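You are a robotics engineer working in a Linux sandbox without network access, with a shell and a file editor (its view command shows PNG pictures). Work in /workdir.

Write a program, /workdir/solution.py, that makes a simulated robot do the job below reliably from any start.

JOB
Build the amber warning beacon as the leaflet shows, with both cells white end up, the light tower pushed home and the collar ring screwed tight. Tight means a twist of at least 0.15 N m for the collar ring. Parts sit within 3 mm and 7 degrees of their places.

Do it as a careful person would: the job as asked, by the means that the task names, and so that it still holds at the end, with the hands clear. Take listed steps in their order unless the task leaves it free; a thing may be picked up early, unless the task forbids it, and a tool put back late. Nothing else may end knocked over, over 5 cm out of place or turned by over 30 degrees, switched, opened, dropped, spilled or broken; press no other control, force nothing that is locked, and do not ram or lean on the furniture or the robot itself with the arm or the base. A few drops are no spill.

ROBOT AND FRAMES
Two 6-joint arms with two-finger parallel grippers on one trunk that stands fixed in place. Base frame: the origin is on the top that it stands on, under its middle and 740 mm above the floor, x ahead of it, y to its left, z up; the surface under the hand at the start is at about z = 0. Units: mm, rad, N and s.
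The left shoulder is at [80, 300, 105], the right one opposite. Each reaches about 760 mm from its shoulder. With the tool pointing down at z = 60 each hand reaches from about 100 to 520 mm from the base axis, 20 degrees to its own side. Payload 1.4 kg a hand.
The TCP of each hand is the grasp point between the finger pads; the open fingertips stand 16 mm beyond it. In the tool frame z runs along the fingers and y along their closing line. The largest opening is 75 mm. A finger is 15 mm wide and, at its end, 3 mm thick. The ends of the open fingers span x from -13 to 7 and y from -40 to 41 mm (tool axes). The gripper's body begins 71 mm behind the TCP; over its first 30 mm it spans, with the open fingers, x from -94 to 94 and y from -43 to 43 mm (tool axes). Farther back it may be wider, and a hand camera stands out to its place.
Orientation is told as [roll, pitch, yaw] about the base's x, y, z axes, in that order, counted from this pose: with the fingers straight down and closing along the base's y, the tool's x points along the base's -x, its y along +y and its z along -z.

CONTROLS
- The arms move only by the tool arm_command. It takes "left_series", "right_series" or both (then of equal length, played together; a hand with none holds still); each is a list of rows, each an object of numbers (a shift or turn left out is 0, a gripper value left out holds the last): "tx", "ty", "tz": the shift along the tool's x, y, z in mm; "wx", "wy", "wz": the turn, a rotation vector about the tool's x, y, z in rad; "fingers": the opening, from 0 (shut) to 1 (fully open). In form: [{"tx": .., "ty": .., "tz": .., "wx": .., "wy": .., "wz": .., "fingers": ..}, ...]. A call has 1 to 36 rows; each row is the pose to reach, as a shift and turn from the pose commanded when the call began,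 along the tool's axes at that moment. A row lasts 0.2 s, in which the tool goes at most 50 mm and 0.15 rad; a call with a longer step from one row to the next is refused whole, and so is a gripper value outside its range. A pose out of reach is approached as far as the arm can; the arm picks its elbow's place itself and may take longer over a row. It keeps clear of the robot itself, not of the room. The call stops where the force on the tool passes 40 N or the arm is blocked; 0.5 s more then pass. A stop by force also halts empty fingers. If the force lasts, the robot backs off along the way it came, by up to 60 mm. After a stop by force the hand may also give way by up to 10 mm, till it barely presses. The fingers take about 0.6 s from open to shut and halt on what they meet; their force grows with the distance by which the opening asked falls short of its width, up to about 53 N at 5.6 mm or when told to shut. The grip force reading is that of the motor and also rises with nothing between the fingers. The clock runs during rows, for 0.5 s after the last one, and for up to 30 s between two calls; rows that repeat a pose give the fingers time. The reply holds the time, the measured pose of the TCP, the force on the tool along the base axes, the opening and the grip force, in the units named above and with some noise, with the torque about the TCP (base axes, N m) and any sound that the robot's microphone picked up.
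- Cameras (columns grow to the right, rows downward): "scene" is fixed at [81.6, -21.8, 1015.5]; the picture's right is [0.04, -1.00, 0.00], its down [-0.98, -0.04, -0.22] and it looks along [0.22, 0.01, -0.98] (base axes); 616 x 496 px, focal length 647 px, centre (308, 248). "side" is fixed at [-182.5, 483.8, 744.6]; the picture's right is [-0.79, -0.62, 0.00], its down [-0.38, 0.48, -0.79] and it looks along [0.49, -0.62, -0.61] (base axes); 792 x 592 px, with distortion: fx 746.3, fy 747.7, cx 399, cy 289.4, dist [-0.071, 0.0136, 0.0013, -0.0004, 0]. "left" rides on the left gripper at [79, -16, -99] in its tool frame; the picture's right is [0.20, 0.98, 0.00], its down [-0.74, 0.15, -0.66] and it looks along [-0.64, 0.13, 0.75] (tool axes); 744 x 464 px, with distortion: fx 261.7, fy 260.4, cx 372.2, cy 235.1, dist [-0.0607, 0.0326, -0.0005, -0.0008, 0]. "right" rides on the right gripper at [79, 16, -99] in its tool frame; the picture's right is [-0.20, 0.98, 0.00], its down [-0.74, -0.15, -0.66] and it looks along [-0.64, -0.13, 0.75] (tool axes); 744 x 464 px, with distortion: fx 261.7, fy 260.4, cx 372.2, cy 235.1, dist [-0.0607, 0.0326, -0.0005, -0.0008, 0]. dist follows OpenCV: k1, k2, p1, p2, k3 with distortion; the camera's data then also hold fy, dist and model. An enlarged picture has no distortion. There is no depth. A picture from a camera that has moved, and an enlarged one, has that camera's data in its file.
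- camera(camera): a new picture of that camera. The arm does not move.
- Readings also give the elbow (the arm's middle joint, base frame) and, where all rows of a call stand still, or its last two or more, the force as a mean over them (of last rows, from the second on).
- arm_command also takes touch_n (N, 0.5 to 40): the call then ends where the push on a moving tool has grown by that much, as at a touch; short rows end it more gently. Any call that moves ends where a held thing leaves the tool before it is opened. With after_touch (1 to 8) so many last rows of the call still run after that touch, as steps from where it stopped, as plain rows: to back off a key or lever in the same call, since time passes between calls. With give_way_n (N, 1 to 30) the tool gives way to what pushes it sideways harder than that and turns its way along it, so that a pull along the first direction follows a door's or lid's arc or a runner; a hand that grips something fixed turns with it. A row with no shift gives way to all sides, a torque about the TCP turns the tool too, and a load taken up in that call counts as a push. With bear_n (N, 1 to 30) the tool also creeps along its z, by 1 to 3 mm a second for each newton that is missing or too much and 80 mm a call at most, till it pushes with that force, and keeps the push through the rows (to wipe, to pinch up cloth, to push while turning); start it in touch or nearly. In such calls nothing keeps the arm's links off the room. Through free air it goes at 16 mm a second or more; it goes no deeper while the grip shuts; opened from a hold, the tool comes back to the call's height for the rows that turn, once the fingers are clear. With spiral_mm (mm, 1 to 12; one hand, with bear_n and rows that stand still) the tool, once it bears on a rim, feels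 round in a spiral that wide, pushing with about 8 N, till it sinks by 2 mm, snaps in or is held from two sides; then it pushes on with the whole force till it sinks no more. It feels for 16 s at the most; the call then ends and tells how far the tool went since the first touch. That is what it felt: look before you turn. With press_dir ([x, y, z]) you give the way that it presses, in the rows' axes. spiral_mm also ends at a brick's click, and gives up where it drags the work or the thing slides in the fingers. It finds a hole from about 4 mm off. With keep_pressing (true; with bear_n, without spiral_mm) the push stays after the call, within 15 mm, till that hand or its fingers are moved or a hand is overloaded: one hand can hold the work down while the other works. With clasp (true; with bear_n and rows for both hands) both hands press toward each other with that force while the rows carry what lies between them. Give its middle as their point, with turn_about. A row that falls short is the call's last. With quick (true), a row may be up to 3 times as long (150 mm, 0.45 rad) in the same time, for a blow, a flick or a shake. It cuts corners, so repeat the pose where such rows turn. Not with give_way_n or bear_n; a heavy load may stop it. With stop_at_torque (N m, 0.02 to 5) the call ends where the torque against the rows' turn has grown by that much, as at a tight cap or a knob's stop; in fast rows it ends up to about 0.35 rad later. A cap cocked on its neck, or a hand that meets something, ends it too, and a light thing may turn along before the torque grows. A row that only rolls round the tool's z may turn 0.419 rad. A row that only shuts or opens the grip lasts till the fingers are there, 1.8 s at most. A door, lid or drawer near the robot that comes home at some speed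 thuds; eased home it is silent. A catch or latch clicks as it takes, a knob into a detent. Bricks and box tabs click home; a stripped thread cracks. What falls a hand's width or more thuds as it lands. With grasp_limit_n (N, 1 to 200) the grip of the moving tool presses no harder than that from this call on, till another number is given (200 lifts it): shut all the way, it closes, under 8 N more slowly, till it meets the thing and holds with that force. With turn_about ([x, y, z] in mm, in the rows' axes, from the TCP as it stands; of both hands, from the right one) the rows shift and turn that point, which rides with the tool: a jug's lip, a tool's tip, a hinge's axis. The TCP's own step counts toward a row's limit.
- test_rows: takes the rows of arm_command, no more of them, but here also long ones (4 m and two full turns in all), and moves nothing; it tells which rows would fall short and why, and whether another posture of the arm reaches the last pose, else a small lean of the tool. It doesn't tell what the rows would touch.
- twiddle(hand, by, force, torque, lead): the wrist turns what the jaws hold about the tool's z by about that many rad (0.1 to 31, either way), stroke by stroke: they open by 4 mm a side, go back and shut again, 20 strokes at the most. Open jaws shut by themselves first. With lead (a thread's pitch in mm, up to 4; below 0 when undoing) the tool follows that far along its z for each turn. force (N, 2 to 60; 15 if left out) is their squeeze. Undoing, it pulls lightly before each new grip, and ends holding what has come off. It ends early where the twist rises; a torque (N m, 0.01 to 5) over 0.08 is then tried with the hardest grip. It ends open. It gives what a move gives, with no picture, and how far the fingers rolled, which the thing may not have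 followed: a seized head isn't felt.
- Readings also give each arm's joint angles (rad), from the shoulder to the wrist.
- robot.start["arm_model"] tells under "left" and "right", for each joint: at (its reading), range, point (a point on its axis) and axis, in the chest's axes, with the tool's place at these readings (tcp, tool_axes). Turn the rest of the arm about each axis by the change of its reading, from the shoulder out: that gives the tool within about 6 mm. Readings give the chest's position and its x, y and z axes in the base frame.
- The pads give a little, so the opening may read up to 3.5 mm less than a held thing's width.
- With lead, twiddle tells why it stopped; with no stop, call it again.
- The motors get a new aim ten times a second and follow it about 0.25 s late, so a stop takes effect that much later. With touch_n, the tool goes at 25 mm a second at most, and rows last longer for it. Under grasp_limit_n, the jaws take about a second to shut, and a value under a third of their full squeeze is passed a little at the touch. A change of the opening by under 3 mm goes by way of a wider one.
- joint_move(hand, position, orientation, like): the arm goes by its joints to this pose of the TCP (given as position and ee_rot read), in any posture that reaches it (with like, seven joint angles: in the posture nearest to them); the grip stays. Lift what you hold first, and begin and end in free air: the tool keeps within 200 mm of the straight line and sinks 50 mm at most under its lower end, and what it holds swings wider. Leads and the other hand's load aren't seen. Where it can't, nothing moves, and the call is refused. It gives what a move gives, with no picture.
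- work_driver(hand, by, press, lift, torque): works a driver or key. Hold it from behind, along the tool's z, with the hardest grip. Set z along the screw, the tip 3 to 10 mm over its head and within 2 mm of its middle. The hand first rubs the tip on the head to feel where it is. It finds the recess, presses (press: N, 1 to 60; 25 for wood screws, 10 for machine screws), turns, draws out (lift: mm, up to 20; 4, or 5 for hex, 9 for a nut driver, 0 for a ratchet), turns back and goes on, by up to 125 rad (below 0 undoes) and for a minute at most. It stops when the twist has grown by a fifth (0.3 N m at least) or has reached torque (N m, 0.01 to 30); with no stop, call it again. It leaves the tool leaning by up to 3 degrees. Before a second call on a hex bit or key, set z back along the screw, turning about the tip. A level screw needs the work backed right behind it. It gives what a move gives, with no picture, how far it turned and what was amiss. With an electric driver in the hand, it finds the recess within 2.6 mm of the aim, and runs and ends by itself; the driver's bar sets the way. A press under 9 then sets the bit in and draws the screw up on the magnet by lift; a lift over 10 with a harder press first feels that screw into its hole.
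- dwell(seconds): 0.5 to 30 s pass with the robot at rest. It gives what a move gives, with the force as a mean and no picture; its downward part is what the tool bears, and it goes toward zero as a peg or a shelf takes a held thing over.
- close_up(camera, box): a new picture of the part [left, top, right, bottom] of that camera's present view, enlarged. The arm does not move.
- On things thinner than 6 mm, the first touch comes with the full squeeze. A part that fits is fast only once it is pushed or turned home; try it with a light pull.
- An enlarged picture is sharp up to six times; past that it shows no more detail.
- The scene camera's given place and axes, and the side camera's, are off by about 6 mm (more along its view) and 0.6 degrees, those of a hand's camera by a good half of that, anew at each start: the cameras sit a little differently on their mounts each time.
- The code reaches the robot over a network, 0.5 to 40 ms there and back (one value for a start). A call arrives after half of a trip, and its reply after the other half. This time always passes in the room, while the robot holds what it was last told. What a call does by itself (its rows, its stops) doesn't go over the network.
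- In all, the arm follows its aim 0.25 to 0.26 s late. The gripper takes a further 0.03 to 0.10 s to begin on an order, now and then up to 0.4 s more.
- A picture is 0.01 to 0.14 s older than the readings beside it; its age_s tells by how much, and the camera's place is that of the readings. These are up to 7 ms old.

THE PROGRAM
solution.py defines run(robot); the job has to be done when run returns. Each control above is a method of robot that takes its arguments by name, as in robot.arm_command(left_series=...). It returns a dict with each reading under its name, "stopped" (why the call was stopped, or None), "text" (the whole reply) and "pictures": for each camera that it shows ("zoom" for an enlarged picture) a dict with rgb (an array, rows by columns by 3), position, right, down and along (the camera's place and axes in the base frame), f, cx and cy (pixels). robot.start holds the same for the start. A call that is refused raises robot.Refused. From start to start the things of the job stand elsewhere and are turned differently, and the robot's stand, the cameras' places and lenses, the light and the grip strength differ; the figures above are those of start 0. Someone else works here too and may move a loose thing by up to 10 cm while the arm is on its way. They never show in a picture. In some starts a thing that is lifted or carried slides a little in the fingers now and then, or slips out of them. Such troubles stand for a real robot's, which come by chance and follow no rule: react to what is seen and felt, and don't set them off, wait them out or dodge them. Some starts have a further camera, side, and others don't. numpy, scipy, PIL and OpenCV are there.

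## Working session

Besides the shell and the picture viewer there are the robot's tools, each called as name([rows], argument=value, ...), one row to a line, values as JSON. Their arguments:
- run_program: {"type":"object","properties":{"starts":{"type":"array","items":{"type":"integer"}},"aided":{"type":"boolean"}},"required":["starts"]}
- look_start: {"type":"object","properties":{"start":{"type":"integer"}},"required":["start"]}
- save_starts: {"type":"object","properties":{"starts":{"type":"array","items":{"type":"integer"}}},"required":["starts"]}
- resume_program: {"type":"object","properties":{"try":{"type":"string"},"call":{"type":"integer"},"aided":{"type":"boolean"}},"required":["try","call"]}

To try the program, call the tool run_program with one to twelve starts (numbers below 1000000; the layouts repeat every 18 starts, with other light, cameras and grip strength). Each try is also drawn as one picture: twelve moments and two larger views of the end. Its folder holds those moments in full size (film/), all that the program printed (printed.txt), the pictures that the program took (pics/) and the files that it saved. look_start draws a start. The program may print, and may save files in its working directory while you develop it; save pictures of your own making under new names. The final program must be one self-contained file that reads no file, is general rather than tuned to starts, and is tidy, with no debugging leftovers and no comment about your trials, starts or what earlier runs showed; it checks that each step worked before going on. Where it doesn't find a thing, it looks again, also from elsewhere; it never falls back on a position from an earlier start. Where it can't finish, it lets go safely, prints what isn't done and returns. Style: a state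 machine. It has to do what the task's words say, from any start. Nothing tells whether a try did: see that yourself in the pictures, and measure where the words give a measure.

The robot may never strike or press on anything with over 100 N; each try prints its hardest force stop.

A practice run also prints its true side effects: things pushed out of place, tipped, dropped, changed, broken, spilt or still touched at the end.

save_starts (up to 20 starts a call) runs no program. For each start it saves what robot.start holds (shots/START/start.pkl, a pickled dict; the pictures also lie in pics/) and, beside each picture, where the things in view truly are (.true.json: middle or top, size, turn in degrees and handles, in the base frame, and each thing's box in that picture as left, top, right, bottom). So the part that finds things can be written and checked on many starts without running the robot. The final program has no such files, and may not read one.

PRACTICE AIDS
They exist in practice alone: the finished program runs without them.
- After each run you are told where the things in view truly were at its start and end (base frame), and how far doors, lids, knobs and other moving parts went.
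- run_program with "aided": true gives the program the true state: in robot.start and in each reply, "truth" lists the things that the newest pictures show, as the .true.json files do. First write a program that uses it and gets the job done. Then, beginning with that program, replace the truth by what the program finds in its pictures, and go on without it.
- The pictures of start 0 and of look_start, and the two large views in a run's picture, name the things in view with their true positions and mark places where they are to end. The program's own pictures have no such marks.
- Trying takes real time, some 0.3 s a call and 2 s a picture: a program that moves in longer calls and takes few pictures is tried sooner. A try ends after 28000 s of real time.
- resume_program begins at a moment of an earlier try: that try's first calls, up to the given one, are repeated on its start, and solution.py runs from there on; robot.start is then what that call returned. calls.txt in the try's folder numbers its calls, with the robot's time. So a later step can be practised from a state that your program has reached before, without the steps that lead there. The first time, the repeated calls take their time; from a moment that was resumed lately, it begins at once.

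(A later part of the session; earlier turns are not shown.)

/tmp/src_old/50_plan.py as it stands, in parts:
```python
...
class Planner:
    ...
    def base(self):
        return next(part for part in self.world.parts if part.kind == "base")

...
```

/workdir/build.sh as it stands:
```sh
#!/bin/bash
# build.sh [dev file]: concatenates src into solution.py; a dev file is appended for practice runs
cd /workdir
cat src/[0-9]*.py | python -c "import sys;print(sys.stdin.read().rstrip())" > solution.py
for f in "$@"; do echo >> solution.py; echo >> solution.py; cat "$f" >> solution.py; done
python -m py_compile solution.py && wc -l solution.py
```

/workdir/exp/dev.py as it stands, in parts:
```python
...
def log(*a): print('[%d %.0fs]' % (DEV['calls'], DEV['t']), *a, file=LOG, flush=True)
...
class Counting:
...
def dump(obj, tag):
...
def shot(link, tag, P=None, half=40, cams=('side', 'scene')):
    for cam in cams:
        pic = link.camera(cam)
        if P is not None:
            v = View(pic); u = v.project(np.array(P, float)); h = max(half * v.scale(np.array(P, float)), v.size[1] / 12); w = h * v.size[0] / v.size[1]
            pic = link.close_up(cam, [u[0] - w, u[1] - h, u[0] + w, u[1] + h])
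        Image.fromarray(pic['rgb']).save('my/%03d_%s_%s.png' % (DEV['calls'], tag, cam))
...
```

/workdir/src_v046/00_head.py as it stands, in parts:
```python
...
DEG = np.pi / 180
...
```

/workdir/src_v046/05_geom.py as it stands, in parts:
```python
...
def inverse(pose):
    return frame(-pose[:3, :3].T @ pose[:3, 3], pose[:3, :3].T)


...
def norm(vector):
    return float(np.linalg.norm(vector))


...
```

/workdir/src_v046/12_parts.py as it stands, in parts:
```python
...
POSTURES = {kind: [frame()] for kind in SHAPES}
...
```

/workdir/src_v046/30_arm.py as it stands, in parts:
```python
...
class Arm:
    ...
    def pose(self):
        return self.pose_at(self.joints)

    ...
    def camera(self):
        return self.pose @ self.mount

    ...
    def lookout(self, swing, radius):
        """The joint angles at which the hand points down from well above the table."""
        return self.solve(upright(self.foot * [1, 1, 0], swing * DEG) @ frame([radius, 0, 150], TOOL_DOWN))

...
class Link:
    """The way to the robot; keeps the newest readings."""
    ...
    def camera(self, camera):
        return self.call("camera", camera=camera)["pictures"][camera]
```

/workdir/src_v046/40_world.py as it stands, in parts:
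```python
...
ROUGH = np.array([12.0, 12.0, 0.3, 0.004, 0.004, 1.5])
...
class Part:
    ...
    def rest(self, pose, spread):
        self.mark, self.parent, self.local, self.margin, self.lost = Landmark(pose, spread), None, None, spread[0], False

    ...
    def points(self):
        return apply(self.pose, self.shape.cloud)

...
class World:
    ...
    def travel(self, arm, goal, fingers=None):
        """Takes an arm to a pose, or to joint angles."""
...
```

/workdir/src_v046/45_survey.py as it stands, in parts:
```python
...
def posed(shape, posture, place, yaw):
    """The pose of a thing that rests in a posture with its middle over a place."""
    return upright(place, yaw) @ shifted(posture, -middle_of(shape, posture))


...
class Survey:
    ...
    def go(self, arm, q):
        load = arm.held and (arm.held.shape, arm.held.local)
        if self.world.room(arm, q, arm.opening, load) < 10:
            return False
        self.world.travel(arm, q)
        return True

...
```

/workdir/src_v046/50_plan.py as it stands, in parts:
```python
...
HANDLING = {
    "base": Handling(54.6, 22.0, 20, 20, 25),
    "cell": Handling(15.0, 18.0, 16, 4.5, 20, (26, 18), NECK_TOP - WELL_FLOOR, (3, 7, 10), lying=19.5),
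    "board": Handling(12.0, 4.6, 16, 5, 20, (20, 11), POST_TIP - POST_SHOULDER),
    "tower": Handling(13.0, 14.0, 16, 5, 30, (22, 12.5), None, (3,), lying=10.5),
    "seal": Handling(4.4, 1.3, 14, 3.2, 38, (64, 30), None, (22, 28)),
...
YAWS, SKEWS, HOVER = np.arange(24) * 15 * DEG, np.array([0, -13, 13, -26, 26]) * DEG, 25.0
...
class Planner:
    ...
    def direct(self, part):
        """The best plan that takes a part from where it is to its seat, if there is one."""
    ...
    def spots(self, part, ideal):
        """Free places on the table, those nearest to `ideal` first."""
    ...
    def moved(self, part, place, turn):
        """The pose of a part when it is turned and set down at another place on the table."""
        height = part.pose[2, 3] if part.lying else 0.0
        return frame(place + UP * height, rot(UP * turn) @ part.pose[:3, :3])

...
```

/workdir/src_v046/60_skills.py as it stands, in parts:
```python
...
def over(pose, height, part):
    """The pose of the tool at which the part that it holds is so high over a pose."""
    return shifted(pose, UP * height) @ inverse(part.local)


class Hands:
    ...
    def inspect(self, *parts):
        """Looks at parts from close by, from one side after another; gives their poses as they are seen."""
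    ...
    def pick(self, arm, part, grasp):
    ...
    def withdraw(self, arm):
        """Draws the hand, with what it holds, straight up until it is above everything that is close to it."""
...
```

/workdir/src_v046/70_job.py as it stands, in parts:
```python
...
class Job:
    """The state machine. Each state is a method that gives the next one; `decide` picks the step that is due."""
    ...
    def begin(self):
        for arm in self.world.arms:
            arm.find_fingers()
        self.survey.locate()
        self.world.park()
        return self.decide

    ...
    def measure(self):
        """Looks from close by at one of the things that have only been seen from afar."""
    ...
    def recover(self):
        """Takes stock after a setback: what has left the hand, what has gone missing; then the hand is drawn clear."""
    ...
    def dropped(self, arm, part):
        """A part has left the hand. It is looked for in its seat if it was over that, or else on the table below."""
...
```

```bash
cd /workdir && cat > exp/drop.py <<'E'
# ---- practice hook: lets a carried part go in mid-travel
DROP=dict(on=False,rng=np.random.default_rng(int(os.getcwd().split('start')[-1])+int(os.getcwd().split('/')[-1][:3])*1000))
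_call=Link.call
def call(self,control,**a):
    key=next((k for k in a if k.endswith('series')),None)
    if DROP['on'] and key and len(a[key])>=4:
        DROP['on']=False; rows=a[key]; side=key[:-7]; k=int(len(rows)*DROP['rng'].uniform(.35,.75))
        rows=[dict(r) for r in rows[:k+3]]
        for r in rows[k:]: r['fingers']=min(1,(self.reply[side+'_width']+9)/75)
        r=_call(self,control,**{**a,key:rows}); z=r[side+'_position'][2]
        r=_call(self,control,**{key:[dict(fingers=0.0)]*2})
        r['stopped']='the held thing left the tool (practice)'; log('DROPPED at tcp z',z); DROP['z']=z
        return r
    return _call(self,control,**a)
Link.call=call
TRUE={'base':'beacon base','cell':'blue cell','board':'round flasher board','tower':'light tower','seal':'seal ring','lens':'amber lens','collar':'collar ring'}
def truth_of(link,kind,near):
    link.camera('scene'); T=DEV['truth']; T=T['things'] if isinstance(T,dict) else T
    T=[t for t in T if t['name']==TRUE[kind]]
    return min(T,key=lambda t:norm(np.array(t['centre'][:2])-near[:2]),default=None)
E
cat > exp/e13.py <<'E'
def run(robot):
    job=Job(Counting(robot)); H=job.hands; W=job.world; arm=H.arms[0]; link=H.link
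    def fix():
        for _ in range(12):
            r=[p for p in W.parts if p.rough and not p.lost]
            if not r: return
            try: job.measure()
            except Setback as e: job.setback=e; job.recover()
    try:
        job.begin(); fix()
        for part in [W.parts[i] for i in (3,7,6,1,0)]:
            out=[part.kind]
            for n in range(3 if part.kind in('board','collar') else 2):
                try:
                    if part.lost: break
                    picks=H.planner.picks(part,[arm])
                    if not picks: out.append('nopick'); break
                    if part.kind=='base':
                        g=picks[0][2]; goal=over(H.planner.moved(part,H.planner.spots(part,part.middle+[0,-120,0])[0],0),HOVER,type('x',(),dict(local=inverse(g.local))))
                    else:
                        c,plan=H.planner.direct(part)
                        if plan is None or plan.arm is not arm: out.append('noplan'); break
                        g=plan.grasp
                    H.pick(arm,part,g)
                    if part.kind!='base': goal=over(W.base.pose@plan.seat,HANDLING[part.kind].stops[0],part)
                    DROP['on']=True
                    try: W.travel(arm,goal)
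                    except Setback as e:
                        if DROP['on']: DROP['on']=False; raise
                    foot=part.points[:,2].min(); mid=part.middle; job.dropped(arm,part); H.withdraw(arm)
                    job.survey.go(arm,arm.lookout(0 if mid[1]>-200 else 60,170))
                    t=truth_of(link,part.kind,mid)
                    if t is None: out.append('[h %.0f unseen]'%foot); part.lost=True; break
                    out.append('[h %.0f d %.0f tilt %d z %d]'%(foot,norm(np.array(t['centre'][:2])-mid[:2]),t['tilt'],t['centre'][2]))
                    part.rest(posed(part.shape,POSTURES[part.kind][0],np.array([*t['centre'][:2],0.]),t['yaw']*DEG),ROUGH)
                    if t['tilt']>8 or t['foot_top_z'][0]>4:
                        shot(link,part.kind,t['centre'],50,('scene',)); part.margin=11; dump(job,part.kind); break
                    H.inspect(part)
                except Setback as e:
                    out.append('SETBACK %s'%e); job.setback=e; job.recover(); break
            log('RES',*out); print(*out)
    except Exception: log(traceback.format_exc()); print(traceback.format_exc()[-300:])
E
./build.sh exp/dev.py exp/drop.py exp/e13.py
```

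```text
2631 solution.py
```

run_program(starts=[0,2,3,5,6,8,9,12], aided=true)

```text
start 0: the program ran to its end; ended at 380 s after 267 calls; force stops 0; side effects: none; picture: runs/047_start0/film.png
truly, at the start (base frame, mm): beacon base middle [424.0, -110.0, 37.0], turned 5.0 degrees; blue cell middle [445.0, -30.0, 14.0], turned -137.0 degrees; blue cell middle [162.0, -1.0, 14.0], turned 59.0 degrees; round flasher board middle [424.0, 112.0, 6.0], turned -21.0 degrees; seal ring middle [268.0, 46.0, 27.0], turned 92.0 degrees; amber lens middle [313.0, -100.0, 31.0], turned 10.0 degrees; light tower middle [394.0, -206.0, 7.0], turned 144.0 degrees; collar ring middle [260.0, -204.0, 10.0], turned -178.0 degrees; flasher board middle [416.0, 314.0, 21.0], turned -90.0 degrees; flasher board middle [372.0, 314.0, 21.0], turned -90.0 degrees; flasher board middle [416.0, 266.0, 21.0], turned -90.0 degrees; flasher board middle [372.0, 266.0, 21.0], turned -90.0 degrees; parts holder middle [393.0, 290.0, 10.0], turned -90.0 degrees; red lens middle [388.0, 410.0, 22.0], turned -94.0 degrees; speaker middle [273.0, 290.0, 9.0], turned 90.0 degrees; light bar base middle [273.0, 455.0, 16.0], turned -90.0 degrees
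truly, at the end (base frame, mm): beacon base middle [425.0, -244.0, 37.0], turned 14.0 degrees; blue cell middle [452.0, -44.0, 14.0], turned -145.0 degrees; blue cell middle [162.0, -1.0, 14.0], turned 59.0 degrees; round flasher board middle [433.0, 185.0, 6.0], turned 65.0 degrees; seal ring middle [268.0, 46.0, 27.0], turned 92.0 degrees; amber lens middle [355.0, -96.0, 31.0], turned 1.0 degrees; light tower middle [362.0, -196.0, 7.0], turned 151.0 degrees; collar ring middle [321.0, -188.0, 10.0], turned 58.0 degrees; light bar base middle [273.0, 455.0, 16.0], turned -90.0 degrees; speaker middle [273.0, 290.0, 9.0], turned 90.0 degrees; red lens middle [388.0, 410.0, 22.0], turned -94.0 degrees; flasher board middle [372.0, 314.0, 21.0], turned -90.0 degrees; flasher board middle [372.0, 266.0, 21.0], turned -90.0 degrees; parts holder middle [393.0, 290.0, 10.0], turned -90.0 degrees; flasher board middle [416.0, 314.0, 21.0], turned -90.0 degrees; flasher board middle [416.0, 266.0, 21.0], turned -90.0 degrees
board [h 114 d 53 tilt 0 z 6] [h 113 d 80 tilt 0 z 6] [h 114 d 271 tilt 180 z 6]
collar [h 114 d 57 tilt 0 z 10] [h 113 d 129 tilt 180 z 10]
lens [h 113 d 67 tilt 0 z 31] [h 111 d 57 tilt 0 z 31]
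cell SETBACK the cell does not lie as was thought
base [h 54 d 61 tilt 0 z 37] [h 54 d 86 tilt 0 z 37]

start 2: the program ran to its end; ended at 377 s after 248 calls; force stops 0; side effects: none; picture: runs/047_start2/film.png
truly, at the start (base frame, mm): beacon base middle [307.0, -328.0, 37.0], turned -73.0 degrees; blue cell middle [472.0, -148.0, 14.0], turned 168.0 degrees; blue cell middle [145.0, -485.0, 14.0], turned -76.0 degrees; round flasher board middle [353.0, -83.0, 6.0], turned -21.0 degrees; seal ring middle [296.0, -224.0, 27.0], turned 85.0 degrees; amber lens middle [265.0, -416.0, 31.0], turned 176.0 degrees; light tower middle [384.0, -449.0, 7.0], turned 46.0 degrees; collar ring middle [192.0, -312.0, 10.0], turned -55.0 degrees; parts holder middle [334.0, -228.0, 15.0], turned -95.0 degrees; red lens middle [388.0, 160.0, 22.0], turned -94.0 degrees; light bar base middle [273.0, 205.0, 16.0], turned -90.0 degrees; leaflet middle [539.0, -443.0, 133.0], turned -94.0 degrees; leaflet middle [617.0, 205.0, 133.0], turned -90.0 degrees; flasher board middle [416.0, 64.0, 21.0], turned -90.0 degrees; flasher board middle [372.0, 64.0, 21.0], turned -90.0 degrees; parts holder middle [393.0, 40.0, 10.0], turned -90.0 degrees
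truly, at the end (base frame, mm): beacon base middle [260.0, -466.0, 37.0], turned -92.0 degrees; blue cell middle [441.0, -266.0, 8.0], turned 70.0 degrees; blue cell middle [143.0, -487.0, 14.0], turned -76.0 degrees; round flasher board middle [344.0, -281.0, 15.0], turned -50.0 degrees; seal ring middle [296.0, -224.0, 27.0], turned 85.0 degrees; amber lens middle [166.0, -461.0, 31.0], turned -141.0 degrees; light tower middle [384.0, -449.0, 7.0], turned 46.0 degrees; collar ring middle [207.0, -338.0, 10.0], turned -6.0 degrees; light bar base middle [273.0, 205.0, 16.0], turned -90.0 degrees; leaflet middle [539.0, -443.0, 133.0], turned -94.0 degrees; parts holder middle [334.0, -228.0, 15.0], turned -95.0 degrees; red lens middle [388.0, 160.0, 22.0], turned -94.0 degrees; speaker middle [273.0, 40.0, 9.0], turned 90.0 degrees; flasher board middle [372.0, 64.0, 21.0], turned -90.0 degrees; flasher board middle [416.0, 64.0, 21.0], turned -90.0 degrees; parts holder middle [393.0, 40.0, 10.0], turned -90.0 degrees
board [h 89 d 40 tilt 31 z 15]
collar [h 115 d 69 tilt 0 z 10] [h 111 d 29 tilt 0 z 10] [h 111 d 100 tilt 0 z 10]
lens [h 113 d 141 tilt 0 z 31] [h 101 d 61 tilt 0 z 31]
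cell [h 102 d 103 tilt 90 z 8]
base [h 91 d 81 tilt 0 z 37] [h 50 d 16 tilt 0 z 37]

start 3: the program ran to its end; ended at 299 s after 213 calls; force stops 0; side effects: none; picture: runs/047_start3/film.png
truly, at the start (base frame, mm): beacon base middle [328.0, -146.0, 37.0], turned 92.0 degrees; blue cell middle [370.0, 102.0, 14.0], turned -176.0 degrees; blue cell middle [244.0, -148.0, 14.0], turned 56.0 degrees; round flasher board middle [199.0, -70.0, 6.0], turned -158.0 degrees; seal ring middle [159.0, 39.0, 27.0], turned 87.0 degrees; amber lens middle [269.0, -263.0, 31.0], turned -176.0 degrees; light tower middle [283.0, -77.0, 7.0], turned 19.0 degrees; collar ring middle [380.0, -62.0, 10.0], turned -4.0 degrees; flasher board middle [416.0, 314.0, 21.0], turned -90.0 degrees; flasher board middle [372.0, 314.0, 21.0], turned -90.0 degrees; flasher board middle [416.0, 266.0, 21.0], turned -90.0 degrees; flasher board middle [372.0, 266.0, 21.0], turned -90.0 degrees; parts holder middle [393.0, 290.0, 10.0], turned -90.0 degrees; red lens middle [388.0, 410.0, 22.0], turned -94.0 degrees; speaker middle [273.0, 290.0, 9.0], turned 90.0 degrees; light bar base middle [273.0, 455.0, 16.0], turned -90.0 degrees
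truly, at the end (base frame, mm): beacon base middle [336.0, -319.0, 37.0], turned 90.0 degrees; blue cell middle [285.0, -21.0, 8.0], turned 106.0 degrees; blue cell middle [244.0, -148.0, 14.0], turned 56.0 degrees; round flasher board middle [273.0, -124.0, 6.0], turned 164.0 degrees; seal ring middle [159.0, 39.0, 27.0], turned 87.0 degrees; amber lens middle [246.0, -361.0, 23.0], turned 153.0 degrees; light tower middle [283.0, -75.0, 7.0], turned 21.0 degrees; collar ring middle [433.0, -35.0, 10.0], turned -117.0 degrees; light bar base middle [273.0, 455.0, 16.0], turned -90.0 degrees; speaker middle [273.0, 290.0, 9.0], turned 90.0 degrees; flasher board middle [372.0, 314.0, 21.0], turned -90.0 degrees; red lens middle [388.0, 410.0, 22.0], turned -94.0 degrees; flasher board middle [372.0, 266.0, 21.0], turned -90.0 degrees; parts holder middle [393.0, 290.0, 10.0], turned -90.0 degrees; flasher board middle [416.0, 314.0, 21.0], turned -90.0 degrees; flasher board middle [416.0, 266.0, 21.0], turned -90.0 degrees
board [h 116 d 23 tilt 180 z 6]
collar [h 112 d 83 tilt 0 z 10] [h 114 d 80 tilt 0 z 10] [h 105 d 107 tilt 180 z 10]
lens [h 114 d 224 tilt 94 z 23]
cell [h 82 d 82 tilt 90 z 8]
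base [h 39 d 72 tilt 0 z 37] [h 28 d 6 tilt 0 z 37]

start 5: the program ran to its end; ended at 332 s after 217 calls; force stops 1, the hardest at 40 N; side effects: none; picture: runs/047_start5/film.png
truly, at the start (base frame, mm): beacon base middle [360.0, -301.0, 37.0], turned -58.0 degrees; blue cell middle [356.0, 126.0, 14.0], turned -164.0 degrees; blue cell middle [248.0, -204.0, 14.0], turned -22.0 degrees; round flasher board middle [191.0, -325.0, 6.0], turned 57.0 degrees; seal ring middle [272.0, -75.0, 27.0], turned 74.0 degrees; amber lens middle [259.0, 49.0, 31.0], turned 130.0 degrees; light tower middle [302.0, -203.0, 7.0], turned -177.0 degrees; collar ring middle [167.0, -23.0, 10.0], turned -59.0 degrees; flasher board middle [416.0, 264.0, 21.0], turned -90.0 degrees; flasher board middle [372.0, 264.0, 21.0], turned -90.0 degrees; red lens middle [388.0, 360.0, 22.0], turned -94.0 degrees; parts holder middle [393.0, 240.0, 10.0], turned -90.0 degrees; flasher board middle [416.0, 216.0, 21.0], turned -90.0 degrees; flasher board middle [372.0, 216.0, 21.0], turned -90.0 degrees; speaker middle [273.0, 240.0, 9.0], turned 90.0 degrees; light bar base middle [273.0, 405.0, 16.0], turned -90.0 degrees
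truly, at the end (base frame, mm): beacon base middle [351.0, -429.0, 37.0], turned -71.0 degrees; blue cell middle [433.0, -13.0, 8.0], turned 172.0 degrees; blue cell middle [248.0, -204.0, 14.0], turned -22.0 degrees; round flasher board middle [297.0, -297.0, 6.0], turned -27.0 degrees; seal ring middle [272.0, -75.0, 27.0], turned 74.0 degrees; amber lens middle [492.0, -149.0, 23.0], turned 180.0 degrees; light tower middle [302.0, -203.0, 7.0], turned -177.0 degrees; collar ring middle [383.0, -218.0, 10.0], turned -106.0 degrees; light bar base middle [273.0, 405.0, 16.0], turned -90.0 degrees; speaker middle [273.0, 240.0, 9.0], turned 90.0 degrees; red lens middle [388.0, 360.0, 22.0], turned -94.0 degrees; flasher board middle [372.0, 264.0, 21.0], turned -90.0 degrees; flasher board middle [372.0, 216.0, 21.0], turned -90.0 degrees; flasher board middle [416.0, 264.0, 21.0], turned -90.0 degrees; parts holder middle [393.0, 240.0, 10.0], turned -90.0 degrees; flasher board middle [416.0, 216.0, 21.0], turned -90.0 degrees
board [h 125 d 30 tilt 0 z 6] [h 122 d 27 tilt 0 z 6] [h 118 d 38 tilt 0 z 6]
collar [h 106 d 73 tilt 0 z 10] SETBACK the collar is not where it was expected
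lens [h 102 d 133 tilt 94 z 23]
cell [h 121 d 77 tilt 90 z 8]
base [h 33 d 42 tilt 0 z 37] [h 55 d 8 tilt 0 z 37]

start 6: the program ran to its end; ended at 480 s after 302 calls; force stops 0; side effects: none; picture: runs/047_start6/film.png
truly, at the start (base frame, mm): beacon base middle [459.0, -239.0, 37.0], turned 70.0 degrees; blue cell middle [398.0, -25.0, 14.0], turned -90.0 degrees; blue cell middle [162.0, -396.0, 14.0], turned 36.0 degrees; round flasher board middle [353.0, -192.0, 6.0], turned -152.0 degrees; seal ring middle [198.0, -135.0, 27.0], turned 57.0 degrees; amber lens middle [466.0, -353.0, 31.0], turned -1.0 degrees; light tower middle [361.0, -98.0, 7.0], turned 37.0 degrees; collar ring middle [266.0, -402.0, 10.0], turned -126.0 degrees; red lens middle [388.0, 260.0, 22.0], turned -94.0 degrees; light bar base middle [273.0, 305.0, 16.0], turned -90.0 degrees; flasher board middle [416.0, 164.0, 21.0], turned -90.0 degrees; flasher board middle [372.0, 164.0, 21.0], turned -90.0 degrees; parts holder middle [393.0, 140.0, 10.0], turned -90.0 degrees; flasher board middle [416.0, 116.0, 21.0], turned -90.0 degrees; flasher board middle [372.0, 116.0, 21.0], turned -90.0 degrees; leaflet middle [617.0, 305.0, 133.0], turned -90.0 degrees
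truly, at the end (base frame, mm): beacon base middle [403.0, -419.0, 27.0], turned -99.0 degrees; blue cell middle [437.0, -117.0, 8.0], turned -155.0 degrees; blue cell middle [240.0, -446.0, 14.0], turned 38.0 degrees; round flasher board middle [297.0, -211.0, 15.0], turned 25.0 degrees; seal ring middle [198.0, -135.0, 27.0], turned 57.0 degrees; amber lens middle [492.0, -280.0, 31.0], turned 30.0 degrees; light tower middle [361.0, -98.0, 7.0], turned 37.0 degrees; collar ring middle [391.0, -291.0, 10.0], turned -53.0 degrees; parts holder middle [230.0, -156.0, 15.0], turned -123.0 degrees; light bar base middle [273.0, 305.0, 16.0], turned -90.0 degrees; red lens middle [388.0, 260.0, 22.0], turned -94.0 degrees; speaker middle [273.0, 140.0, 9.0], turned 90.0 degrees; flasher board middle [372.0, 164.0, 21.0], turned -90.0 degrees; flasher board middle [416.0, 164.0, 21.0], turned -90.0 degrees; parts holder middle [393.0, 140.0, 10.0], turned -90.0 degrees; flasher board middle [372.0, 116.0, 21.0], turned -90.0 degrees
board [h 119 d 39 tilt 0 z 6] [h 97 d 162 tilt 32 z 15]
collar [h 107 d 53 tilt 0 z 10] [h 112 d 45 tilt 0 z 10] [h 82 d 28 tilt 0 z 10]
lens [h 114 d 78 tilt 0 z 31] [h 115 d 67 tilt 0 z 31]
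cell [h 95 d 78 tilt 90 z 8]
base [h 51 d 31 tilt 96 z 27]

start 8: the program ran to its end; ended at 298 s after 213 calls; force stops 0; side effects: none; picture: runs/047_start8/film.png
truly, at the start (base frame, mm): beacon base middle [322.0, -202.0, 37.0], turned -96.0 degrees; blue cell middle [422.0, -50.0, 14.0], turned 58.0 degrees; blue cell middle [158.0, -158.0, 14.0], turned -119.0 degrees; round flasher board middle [138.0, -212.0, 6.0], turned 114.0 degrees; seal ring middle [285.0, -30.0, 27.0], turned 86.0 degrees; amber lens middle [330.0, -328.0, 31.0], turned -13.0 degrees; light tower middle [238.0, -151.0, 7.0], turned -151.0 degrees; collar ring middle [147.0, -47.0, 10.0], turned 50.0 degrees; flasher board middle [416.0, 264.0, 21.0], turned -90.0 degrees; flasher board middle [372.0, 264.0, 21.0], turned -90.0 degrees; red lens middle [388.0, 360.0, 22.0], turned -94.0 degrees; parts holder middle [393.0, 240.0, 10.0], turned -90.0 degrees; flasher board middle [416.0, 216.0, 21.0], turned -90.0 degrees; flasher board middle [372.0, 216.0, 21.0], turned -90.0 degrees; speaker middle [273.0, 240.0, 9.0], turned 90.0 degrees; light bar base middle [273.0, 405.0, 16.0], turned -90.0 degrees
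truly, at the end (base frame, mm): beacon base middle [306.0, -292.0, 37.0], turned -103.0 degrees; blue cell middle [422.0, -50.0, 14.0], turned 58.0 degrees; blue cell middle [379.0, -358.0, 8.0], turned 46.0 degrees; round flasher board middle [138.0, -212.0, 6.0], turned 114.0 degrees; seal ring middle [285.0, -30.0, 27.0], turned 86.0 degrees; amber lens middle [331.0, -380.0, 23.0], turned 5.0 degrees; light tower middle [248.0, -167.0, 7.0], turned -146.0 degrees; collar ring middle [300.0, -145.0, 29.0], turned 20.0 degrees; light bar base middle [273.0, 405.0, 16.0], turned -90.0 degrees; speaker middle [273.0, 240.0, 9.0], turned 90.0 degrees; red lens middle [388.0, 360.0, 22.0], turned -94.0 degrees; flasher board middle [372.0, 264.0, 21.0], turned -90.0 degrees; flasher board middle [372.0, 216.0, 21.0], turned -90.0 degrees; flasher board middle [416.0, 264.0, 21.0], turned -90.0 degrees; parts holder middle [393.0, 240.0, 10.0], turned -90.0 degrees; parts holder middle [323.0, -32.0, 15.0], turned -94.0 degrees
board SETBACK the right arm did not get there: it fell short
collar [h 111 d 70 tilt 0 z 10] [h 108 d 71 tilt 0 z 10] [h 113 d 63 tilt 90 z 29]
lens [h 111 d 167 tilt 94 z 23]
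cell [h 97 d 153 tilt 0 z 14] [h 90 d 161 tilt 90 z 8]
base [h 38 d 62 tilt 0 z 37] [h 94 d 67 tilt 0 z 37]

start 9: the program ran to its end; ended at 331 s after 232 calls; force stops 0; side effects: none; picture: runs/047_start9/film.png
truly, at the start (base frame, mm): beacon base middle [317.0, -138.0, 37.0], turned -111.0 degrees; blue cell middle [264.0, 166.0, 14.0], turned 144.0 degrees; blue cell middle [341.0, -36.0, 14.0], turned 137.0 degrees; round flasher board middle [438.0, -81.0, 6.0], turned 163.0 degrees; seal ring middle [278.0, 51.0, 27.0], turned 86.0 degrees; amber lens middle [133.0, -66.0, 31.0], turned -124.0 degrees; light tower middle [177.0, 40.0, 7.0], turned -35.0 degrees; collar ring middle [364.0, -303.0, 10.0], turned 18.0 degrees; flasher board middle [416.0, 314.0, 21.0], turned -90.0 degrees; flasher board middle [372.0, 314.0, 21.0], turned -90.0 degrees; flasher board middle [416.0, 266.0, 21.0], turned -90.0 degrees; flasher board middle [372.0, 266.0, 21.0], turned -90.0 degrees; parts holder middle [393.0, 290.0, 10.0], turned -90.0 degrees; red lens middle [388.0, 410.0, 22.0], turned -94.0 degrees; speaker middle [273.0, 290.0, 9.0], turned 90.0 degrees; light bar base middle [273.0, 455.0, 16.0], turned -90.0 degrees
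truly, at the end (base frame, mm): beacon base middle [322.0, -314.0, 37.0], turned -54.0 degrees; blue cell middle [264.0, 166.0, 14.0], turned 144.0 degrees; blue cell middle [352.0, -40.0, 8.0], turned 163.0 degrees; round flasher board middle [461.0, -43.0, 6.0], turned 23.0 degrees; seal ring middle [278.0, 51.0, 27.0], turned 86.0 degrees; amber lens middle [271.0, -89.0, 31.0], turned -174.0 degrees; light tower middle [177.0, 40.0, 7.0], turned -35.0 degrees; collar ring middle [372.0, -114.0, 10.0], turned 134.0 degrees; light bar base middle [273.0, 455.0, 16.0], turned -90.0 degrees; speaker middle [273.0, 290.0, 9.0], turned 90.0 degrees; flasher board middle [372.0, 314.0, 21.0], turned -90.0 degrees; red lens middle [388.0, 410.0, 22.0], turned -94.0 degrees; flasher board middle [372.0, 266.0, 21.0], turned -90.0 degrees; parts holder middle [393.0, 290.0, 10.0], turned -90.0 degrees; flasher board middle [416.0, 314.0, 21.0], turned -90.0 degrees; flasher board middle [416.0, 266.0, 21.0], turned -90.0 degrees
board [h 121 d 160 tilt 180 z 6]
collar [h 108 d 64 tilt 0 z 10] [h 106 d 43 tilt 0 z 10] [h 177 d 13 tilt 0 z 10]
lens [h 108 d 55 tilt 0 z 31] [h 113 d 61 tilt 0 z 31]
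cell [h 95 d 69 tilt 90 z 8]
base [h 37 d 46 tilt 0 z 37] [h 33 d 29 tilt 0 z 37]

start 12: the program ran to its end; ended at 306 s after 213 calls; force stops 0; side effects: bc lens is still touched; picture: runs/047_start12/film.png
truly, at the start (base frame, mm): beacon base middle [117.0, -79.0, 37.0], turned 169.0 degrees; blue cell middle [458.0, 19.0, 14.0], turned 76.0 degrees; blue cell middle [446.0, -56.0, 14.0], turned -100.0 degrees; round flasher board middle [414.0, -193.0, 6.0], turned -147.0 degrees; seal ring middle [301.0, -13.0, 27.0], turned 58.0 degrees; amber lens middle [339.0, -240.0, 31.0], turned 75.0 degrees; light tower middle [304.0, -339.0, 7.0], turned 45.0 degrees; collar ring middle [209.0, -226.0, 10.0], turned -74.0 degrees; red lens middle [388.0, 310.0, 22.0], turned -94.0 degrees; flasher board middle [416.0, 214.0, 21.0], turned -90.0 degrees; flasher board middle [372.0, 214.0, 21.0], turned -90.0 degrees; parts holder middle [393.0, 190.0, 10.0], turned -90.0 degrees; flasher board middle [416.0, 166.0, 21.0], turned -90.0 degrees; flasher board middle [372.0, 166.0, 21.0], turned -90.0 degrees; light bar base middle [273.0, 355.0, 16.0], turned -90.0 degrees; speaker middle [273.0, 190.0, 9.0], turned 90.0 degrees
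truly, at the end (base frame, mm): beacon base middle [168.0, -226.0, 37.0], turned 169.0 degrees; blue cell middle [458.0, 19.0, 14.0], turned 76.0 degrees; blue cell middle [291.0, 49.0, 14.0], turned -75.0 degrees; round flasher board middle [173.0, -80.0, 6.0], turned -43.0 degrees; seal ring middle [301.0, -13.0, 27.0], turned 58.0 degrees; amber lens middle [84.0, 171.0, 23.0], turned 97.0 degrees; light tower middle [304.0, -339.0, 7.0], turned 45.0 degrees; collar ring middle [204.0, -146.0, 10.0], turned 107.0 degrees; light bar base middle [273.0, 355.0, 16.0], turned -90.0 degrees; red lens middle [388.0, 310.0, 22.0], turned -94.0 degrees; speaker middle [273.0, 190.0, 9.0], turned 90.0 degrees; flasher board middle [372.0, 214.0, 21.0], turned -90.0 degrees; parts holder middle [333.0, -33.0, 15.0], turned -122.0 degrees; flasher board middle [416.0, 214.0, 21.0], turned -90.0 degrees; flasher board middle [372.0, 166.0, 21.0], turned -90.0 degrees; parts holder middle [393.0, 190.0, 10.0], turned -90.0 degrees
board [h 117 d 45 tilt 0 z 6] [h 116 d 36 tilt 0 z 6] [h 114 d 34 tilt 0 z 6]
collar [h 112 d 106 tilt 180 z 10]
lens [h 106 d 270 tilt 94 z 23]
cell [h 107 d 128 tilt 180 z 14]
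base [h 35 d 56 tilt 0 z 37] [h 57 d 39 tilt 0 z 37]
```

```bash
cd /workdir; cat src/10_shapes.py; ls runs/047_start*/my/*scene.png; python mont.py pics/m1.png 6 250 runs/047_start*/my/*scene.png
```

```text
# ---------------------------------------------------------------- shapes

# What tells the two sides of an edge apart: weights on the logarithms of red, green and blue.
CUES = {
    "dark": (-0.5, -0.5, -0.5),
    "faint": (-1.5, -1.5, -1.5),
    "light": (0.5, 0.5, 0.5),
    "white": (3.0, -2.0, 0.5),
    "yellow": (0.5, 0.5, -1.0),
    "blue": (-1.0, 0.0, 1.0),
    "red": (1.5, -1.5, 0.0),
    "amber": (1.5, -0.5, -1.0),
}
# From where an edge may count: ranges of the sine of the eye's elevation over it.
ALWAYS, ABOVE, BELOW, STEEP, ASLANT = (-1, 1), (0, 1), (-1, 0), (0.93, 1), (0, 0.93)
SIDES = {"in": (-1, 0), "out": (1, 0), "up": (0, 1), "down": (0, -1)}
CELL = 4.0
GRID = np.stack(np.meshgrid(np.arange(-60, 720, CELL), np.arange(-800, 700, CELL), [0.0], indexing="ij"), -1)[:, :, 0]


class Rim:
    """A level circle. Its cue colour lies to `side`; `arc` may keep only the half near to or far from the eye."""

    def __init__(self, radius, z, cue, side="in", arc=None, at=(0, 0), seen=ALWAYS):
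        self.radius, self.centre, self.cue, self.side, self.arc = radius, np.array([*at, z], float), cue, side, arc
        self.seen = seen
        self.count = int(np.clip(2 * np.pi * radius / 1.4, 16, 90))

    def sample(self, eye):
        angles = (np.arange(self.count) + 0.5) * 2 * np.pi / self.count
        radial = np.stack([np.cos(angles), np.sin(angles), 0 * angles], 1)
        points = self.centre + self.radius * radial
        facing = (unit((eye - points) * [1, 1, 0]) * radial).sum(1)
        keep = {None: np.ones(self.count, bool), "near": facing > 0.12, "far": facing < 0.0}[self.arc]
        keep &= self.seen[0] <= unit(eye - self.centre)[2] <= self.seen[1]
        outward, upward = SIDES[self.side]
        return points, np.cross(UP, radial), outward * radial + upward * UP, keep


class Flank:
    """The two outlines of an upright cylinder or cone, from (radius, z) `low` to `high`."""

    def __init__(self, low, high, cue, at=(0, 0)):
        self.low, self.high, self.cue, self.at = low, high, cue, np.array([*at, 0], float)
        self.count = int(np.clip(abs(high[1] - low[1]) / 1.4, 2, 24))

    def sample(self, eye):
        (r0, z0), (r1, z1) = self.low, self.high
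        slope = (r1 - r0) / (z1 - z0)
        away = eye - self.at
        cosine = (r0 + slope * (away[2] - z0)) / max(np.hypot(*away[:2]), 1e-6)
        angles = np.arctan2(away[1], away[0]) + np.repeat([-1, 1], self.count) * np.arccos(np.clip(cosine, -1, 1))
        radial = np.stack([np.cos(angles), np.sin(angles), 0 * angles], 1)
        heights = np.tile((np.arange(self.count) + 0.5) / self.count, 2)[:, None] * (z1 - z0)
        points = self.at + (r0 + slope * heights) * radial + (z0 + heights) * UP
        return points, unit(UP + slope * radial), -radial, np.full(len(points), abs(cosine) < 0.95)


class Line:
    """A straight edge with its cue colour toward `side`; it counts only where the eye sees the face `shown`
    and does not see the face `hidden` (both are outward normals)."""

    def __init__(self, start, end, cue, side, shown=None, hidden=None):
        self.start, self.end, self.side = np.array(start, float), np.array(end, float), np.array(side, float)
        self.cue, self.shown, self.hidden = cue, shown, hidden
        self.count = int(np.clip(norm(self.end - self.start) / 1.4, 2, 24))

    def sample(self, eye):
        along = self.end - self.start
        points = self.start + (np.arange(self.count)[:, None] + 0.5) / self.count * along
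        sight = unit(eye - self.start - along / 2)
        keep = ((self.shown is None or sight @ self.shown > 0.15)
                and (self.hidden is None or sight @ self.hidden < 0.02))
        ones = np.ones((self.count, 1))
        return points, ones * unit(along), ones * self.side, np.full(self.count, keep)


def outline(corners, cue, shown):
    """The edges of a flat polygon filled with the cue colour."""
    corners = np.array(corners, float)
    return [Line(a, b, cue, corners.mean(0) - (a + b) / 2, shown=np.array(shown, float))
            for a, b in zip(corners, np.roll(corners, -1, 0))]


def box_outline(low, high, cue):
    """The edges of a box, each counted where it parts a face that is seen from one that is not."""
    bounds, axes, edges = np.array([low, high], float), np.eye(3), []
    for face, other in itertools.permutations(range(3), 2):
        along = 3 - face - other
        for i, j in itertools.product((0, 1), repeat=2):
            ends = np.zeros((2, 3))
            ends[:, face], ends[:, other], ends[:, along] = bounds[i, face], bounds[j, other], bounds[:, along]
            shown, hidden = (2 * i - 1) * axes[face], (2 * j - 1) * axes[other]
            edges.append(Line(*ends, cue, -hidden, shown, hidden))
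    return edges


class Tube:
    """An upright solid of revolution with straight walls."""

    def __init__(self, radius, z0, z1, bore=0.0, at=(0, 0)):
        self.radius, self.z0, self.z1, self.bore, self.at = radius, z0, z1, bore, at

    def distance(self, points):
        r = np.hypot(points[..., 0] - self.at[0], points[..., 1] - self.at[1])
        sideways = np.maximum(r - self.radius, self.bore - r) if self.bore else r - self.radius
        return np.maximum(sideways, np.maximum(self.z0 - points[..., 2], points[..., 2] - self.z1))


class Box:
    def __init__(self, low, high):
        self.low, self.high = np.array(low, float), np.array(high, float)

    def distance(self, points):
        return np.maximum(self.low - points, points - self.high).max(-1)


class Relief:
    """What stands on the marked cells of the table's grid: up to `height`, leaning away from the free cells."""

    def __init__(self, marked, height, lean=0.0):
        self.gaps = CELL * (ndimage.distance_transform_edt(~marked) - ndimage.distance_transform_edt(marked))
        self.height, self.lean = height, lean

    def distance(self, points):
        gaps, z = self.gaps[cells_at(points)], points[..., 2]
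        return np.maximum(gaps * np.cos(self.lean) + z * np.sin(self.lean), z - self.height)


def cells_at(points):
    index = np.rint((points[..., :2] - GRID[0, 0, :2]) / CELL).astype(int)
    return tuple(np.moveaxis(np.clip(index, 0, np.array(GRID.shape[:2]) - 1), -1, 0))


class Moved:
    """An edge or a solid of one thing, at the pose that this has on another."""

    def __init__(self, item, pose):
        self.item, self.pose, self.cue = item, pose, getattr(item, "cue", None)

    def distance(self, points):
        return self.item.distance(apply(inverse(self.pose), points))

    def sample(self, eye):
        points, tangents, sides, keep = self.item.sample(apply(inverse(self.pose), eye))
        return apply(self.pose, points), tangents @ self.pose[:3, :3].T, sides @ self.pose[:3, :3].T, keep


class Shape:
    """The edges by which a thing is recognised, the solids that it fills, and the turn about its z after which
    it looks the same again (0 for a round thing)."""

    def __init__(self, edges, solids, period=0.0):
        self.edges, self.solids, self.period = edges, solids, period
        if edges:
            samples = [edge.sample(np.array([300.0, 0, 300]))[0] for edge in edges]
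            self.cues = np.concatenate([[list(CUES).index(edge.cue)] * len(points) for edge, points in zip(edges, samples)])
            self.cloud = np.vstack(samples)[::3]

    def distance(self, points):
        return np.min([solid.distance(points) for solid in self.solids], 0)

    def sample(self, eye):
        return [np.concatenate(column) for column in zip(*(edge.sample(eye) for edge in self.edges))]


runs/047_start0/my/131_board_scene.png
runs/047_start0/my/176_collar_scene.png
runs/047_start12/my/130_collar_scene.png
runs/047_start12/my/153_lens_scene.png
runs/047_start12/my/174_cell_scene.png
runs/047_start2/my/075_board_scene.png
runs/047_start2/my/209_cell_scene.png
runs/047_start3/my/062_board_scene.png
runs/047_start3/my/122_collar_scene.png
runs/047_start3/my/144_lens_scene.png
runs/047_start3/my/165_cell_scene.png
runs/047_start5/my/153_lens_scene.png
runs/047_start5/my/173_cell_scene.png
runs/047_start6/my/154_board_scene.png
runs/047_start6/my/280_cell_scene.png
runs/047_start6/my/302_base_scene.png
runs/047_start8/my/107_collar_scene.png
runs/047_start8/my/128_lens_scene.png
runs/047_start8/my/172_cell_scene.png
runs/047_start9/my/069_board_scene.png
runs/047_start9/my/192_cell_scene.png
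```

View /workdir/pics/m1.png

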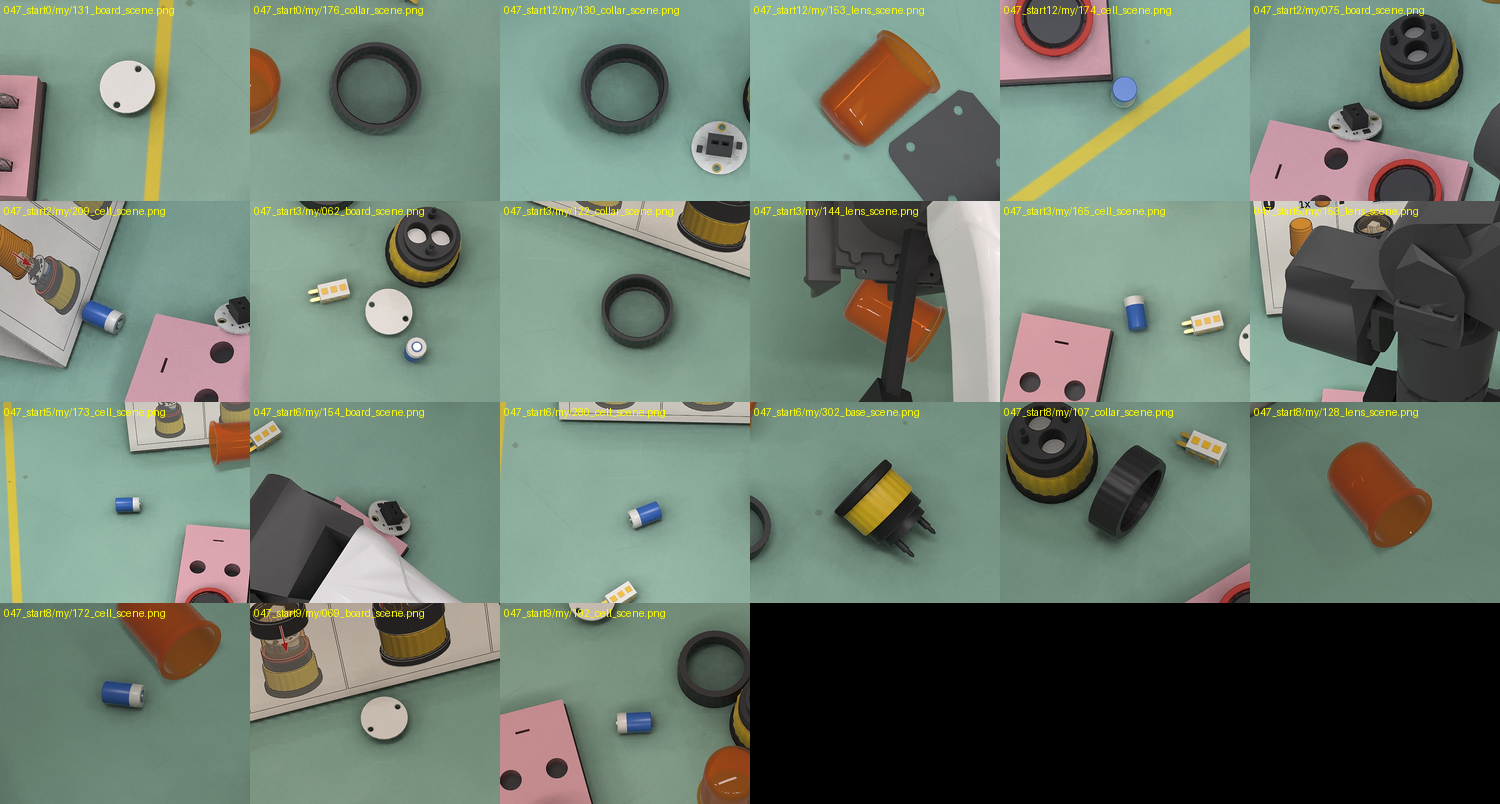

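```bash
cd /workdir && s(){ awk -F'[][ ]' -v a=$2 -v b=$3 '$2>=a && $2<=b' runs/046_start$1/log.txt | cut -c1-${4:-420}; echo ....; }; s 170 124 127; s 175 180 183; s 181 102 110; s 181 207 212
```

```text
[124 209s] look base q 0.76 n 256 moved [-1.19  0.12  0.27] [-0.1 -0.  -0.1] sd [2.4 2.4 1.5] -> [ 324.5 -150.4    0.3] yaw -0.7 tilt 0.1
[124 209s] look cell q 0.92 n 73 moved [ 0.18 -0.02 -0.7 ] [0.  0.4 0. ] sd [1. 1. 2.] -> [ 333.9 -150.4   38.1] yaw -0.7 tilt 0.4
[124 209s] STATE 124 fetch
[124 209s] == FETCH board
[124 209s] DIRECT board
[124 209s] direct => (np.float64(1.17), ('right', [0, 0], 'skew 0', 0, False)) cpu 0.4
[124 209s] PICK right board 
[125 215s]    arm r 22  F [-0.1, 1.1, 0.5] T [0.01, 0.01, -0.04] w 28.4 0.0  right hand out of reach, approached as far as the arm can: row 21 (row 21: the arm would meet the robot's body; short by 9.0 mm and 0.0 rad)
[125 215s] !! SETBACK fetch the right arm did not get there: it fell short | sweep:778 < travel:1125 < surround:1872 < pick:1888
[125 215s] == RECOVER board
[125 215s] STATE 125 fetch
[125 215s] == FETCH board
[125 215s] DIRECT board
[125 215s] direct => (np.float64(1.99), ('right', [0, -12], 'skew 0', 0, False)) cpu 0.5
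[125 215s] PICK right board 
[126 216s]    arm r 3  F [-0.5, -0.1, 0.5] T [0.01, -0.01, -0.02] w 28.4 0.0  
[127 216s] look board q 0.98 n 166 moved [ 0.69 -0.09  0.28] [-0.1  0.2 -0.2] sd [1.8 1.8 1.6] -> [ 143.7 -205.6    0.3] yaw 113.8 tilt 0.2
....
[180 261s] look base q 0.80 n 198 moved [-0.45  0.05  0.48] [ 0.   0.1 -0.1] sd [2.3 2.3 1.5] -> [ 250.1 -104.7    0.5] yaw 75.5 tilt 0.1
[180 261s] look board q 0.92 n 171 moved [-0.2   0.37 -0.31] [-0.1 -0.   0.2] sd [1. 1. 2.] -> [ 250.  -104.3   66.2] yaw -104.2 tilt 0.1
[180 261s] STATE 180 fetch
[180 261s] == FETCH tower
[180 261s] DIRECT tower
[180 261s] direct => (np.float64(0.85), ('right', [0, -35], 'skew 0', 3, False)) cpu 0.4
[180 261s] PICK right tower 
[181 267s]    arm r 22  F [0.8, 0.2, 0.4] T [-0.04, -0.02, -0.03] w 29.2 0.1  right hand out of reach, approached as far as the arm can: row 21 (row 21: the arm would meet the robot's body; short by 3.0 mm and 0.0 rad)
[181 267s] !! SETBACK fetch the right arm did not get there: it fell short | sweep:778 < travel:1125 < surround:1872 < pick:1888
[181 267s] == RECOVER tower
[181 267s] STATE 181 fetch
[181 267s] == FETCH tower
[181 267s] DIRECT tower
[181 267s] direct => (np.float64(1.77), ('right', [0, -35], 'skew 0', 3, False)) cpu 0.5
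[181 267s] PICK right tower 
[182 268s]    arm r 2  F [0.5, -0.1, 0.5] T [0.0, -0.01, -0.01] w 29.2 0.0  
[183 268s] look tower q 0.86 n 68 moved [ 0.49 -0.69  0.03] [0.8 0.3 0.3] sd [1.7 1.8 1.6] -> [ 144.4 -186.9    6.7] yaw 21.7 tilt 90.8
....
[102 187s] look base q 0.78 n 291 moved [-0.13 -0.57  0.24] [-0.1 -0.  -1.3] sd [3.1 3.1 1.5] -> [ 295.2 -210.6    0.2] yaw -9.9 tilt 0.1
[102 187s] look cell q 0.92 n 76 moved [-0.2   0.6  -0.68] [0.1 0.2 0.2] sd [1. 1. 2.] -> [ 286.  -208.3   38.1] yaw 110.3 tilt 0.2
[102 187s] STATE 102 fetch
[102 187s] == FETCH cell
[102 187s] DIRECT cell
[102 187s] direct => (np.float64(1.63), ('right', 0, 'skew 0', 7, False)) cpu 1.8
[102 187s] PICK right cell 
[103 193s]    arm r 15  F [-0.1, 0.2, 0.3] T [0.02, 0.01, 0.02] w 31.5 0.1  right hand out of reach, approached as far as the arm can: row 13 (row 13: the arm would meet the robot's body; short by 13.0 mm and 0.0 rad)
[103 193s] !! SETBACK fetch the right arm did not get there: it fell short | sweep:778 < travel:1125 < surround:1872 < pick:1888
[103 193s] == RECOVER cell
[103 193s] STATE 103 fetch
[103 193s] == FETCH cell
[103 193s] DIRECT cell
[103 193s] direct => (np.float64(1.71), ('right', -12, 'skew 0', 3, False)) cpu 1.1
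[103 193s] PICK right cell 
[104 195s]    arm r 3  F [-0.6, 1.8, 1.6] T [-0.04, 0.0, -0.03] w 31.5 0.2  
[105 195s] look cell q 0.90 n 107 moved [ 0.43 -0.27  0.59] [-0.2 -0.1 -0. ] sd [1.7 1.7 1.8] -> [ 87.5 -62.6   0.6] yaw 0.9 tilt 0.3
[106 196s]    arm r 1  F [-0.6, -0.4, -0.5] T [0.01, 0.04, -0.03] w 31.5 0.1  
[107 197s]    arm r 2  F [0.4, 0.2, 0.9] T [-0.02, 0.0, 0.0] w 31.5 0.1  right hand out of reach, approached as far as the arm can: row 2 (row 2: the arm would meet the robot's body; short by 7.0 mm and 0.0 rad)
[108 197s] look cell q 0.88 n 103 moved [-0.14 -0.22  0.18] [-0.2  0.1 -0. ] sd [1.5 1.6 1.6] -> [ 87.1 -62.7   0.2] yaw -0.1 tilt 0.2
[109 199s]    arm r 5  F [0.3, -0.2, -0.2] T [0.02, -0.01, 0.02] w 31.5 0.1  right hand out of reach, approached as far as the arm can: row 3 (row 3: the arm would meet the robot's body; short by 4.0 mm and 0.0 rad)
[109 199s] !! SETBACK fetch the right hand did not get there: it fell short | glide:808 < surround:1881 < pick:1888 < g:2497
[109 199s] == RECOVER cell
[110 200s]    arm r 1  F [0.5, -0.6, -1.2] T [0.06, 0.02, 0.04] w 31.5 0.0  
[110 200s] STATE 110 fetch
[110 200s] == FETCH cell
[110 200s] DIRECT cell
[110 200s] direct => (np.float64(1.75), ('right', 0, 'skew 0', 7, False)) cpu 2.1
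[110 200s] PICK right cell 
....
[207 373s]    arm l 16  F [-0.2, 0.7, 1.5] T [0.03, 0.02, -0.03] w 75.0 0.1  
[208 373s] look tower q 0.88 n 128 moved [-2.54 -0.14 -0.36] [-1.2 -0.8  1. ] sd [4.3 5.5 4.5] -> [ 142.4 -239.2    6.3] yaw 154.2 tilt 90.7
[208 373s] STATE 208 fetch
[208 373s] == FETCH tower
[208 373s] DIRECT tower
[208 373s] direct => (inf, None) cpu 0.3
[208 373s] STAGED tower
[208 373s] staged => ('left', [0, -35], 'skew 0', 0.0, '[ 310.  -120.     6.7] yaw -130.2 tilt 90.0') cpu 0.3
[208 373s] PICK left tower 
[209 377s]    arm l 10  F [-0.1, 3.7, -0.9] T [-0.04, 0.02, 0.01] w 29.0 0.2  left hand out of reach, approached as far as the arm can: row 8 (row 8: the arm would meet the robot's body; short by 4.0 mm and 0.017 rad)
[209 377s] !! SETBACK fetch the left arm did not get there: it fell short | sweep:778 < travel:1125 < surround:1872 < pick:1888
[209 377s] == RECOVER tower
[209 377s] STATE 209 fetch
[209 377s] == FETCH tower
[209 377s] DIRECT tower
[209 377s] direct => (inf, None) cpu 0.5
[209 377s] STAGED tower
[209 377s] staged => ('left', [0, -35], 'skew 0', 0.0, '[ 310.  -120.     6.7] yaw -130.2 tilt 90.0') cpu 0.4
[209 377s] PICK left tower 
[210 380s]    arm l 5  F [-0.4, 0.9, 0.3] T [0.03, 0.02, 0.01] w 29.0 0.3  
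[211 380s] look tower q 0.89 n 70 moved [ 1.95  1.32 -0.72] [0.1 0.1 0.2] sd [1.8 1.9 1.7] -> [ 147.  -238.1    6. ] yaw 155.2 tilt 89.9
[212 381s]    arm l 1  F [-0.9, 1.1, 0.7] T [-0.01, 0.0, 0.05] w 29.0 0.0  
....
```

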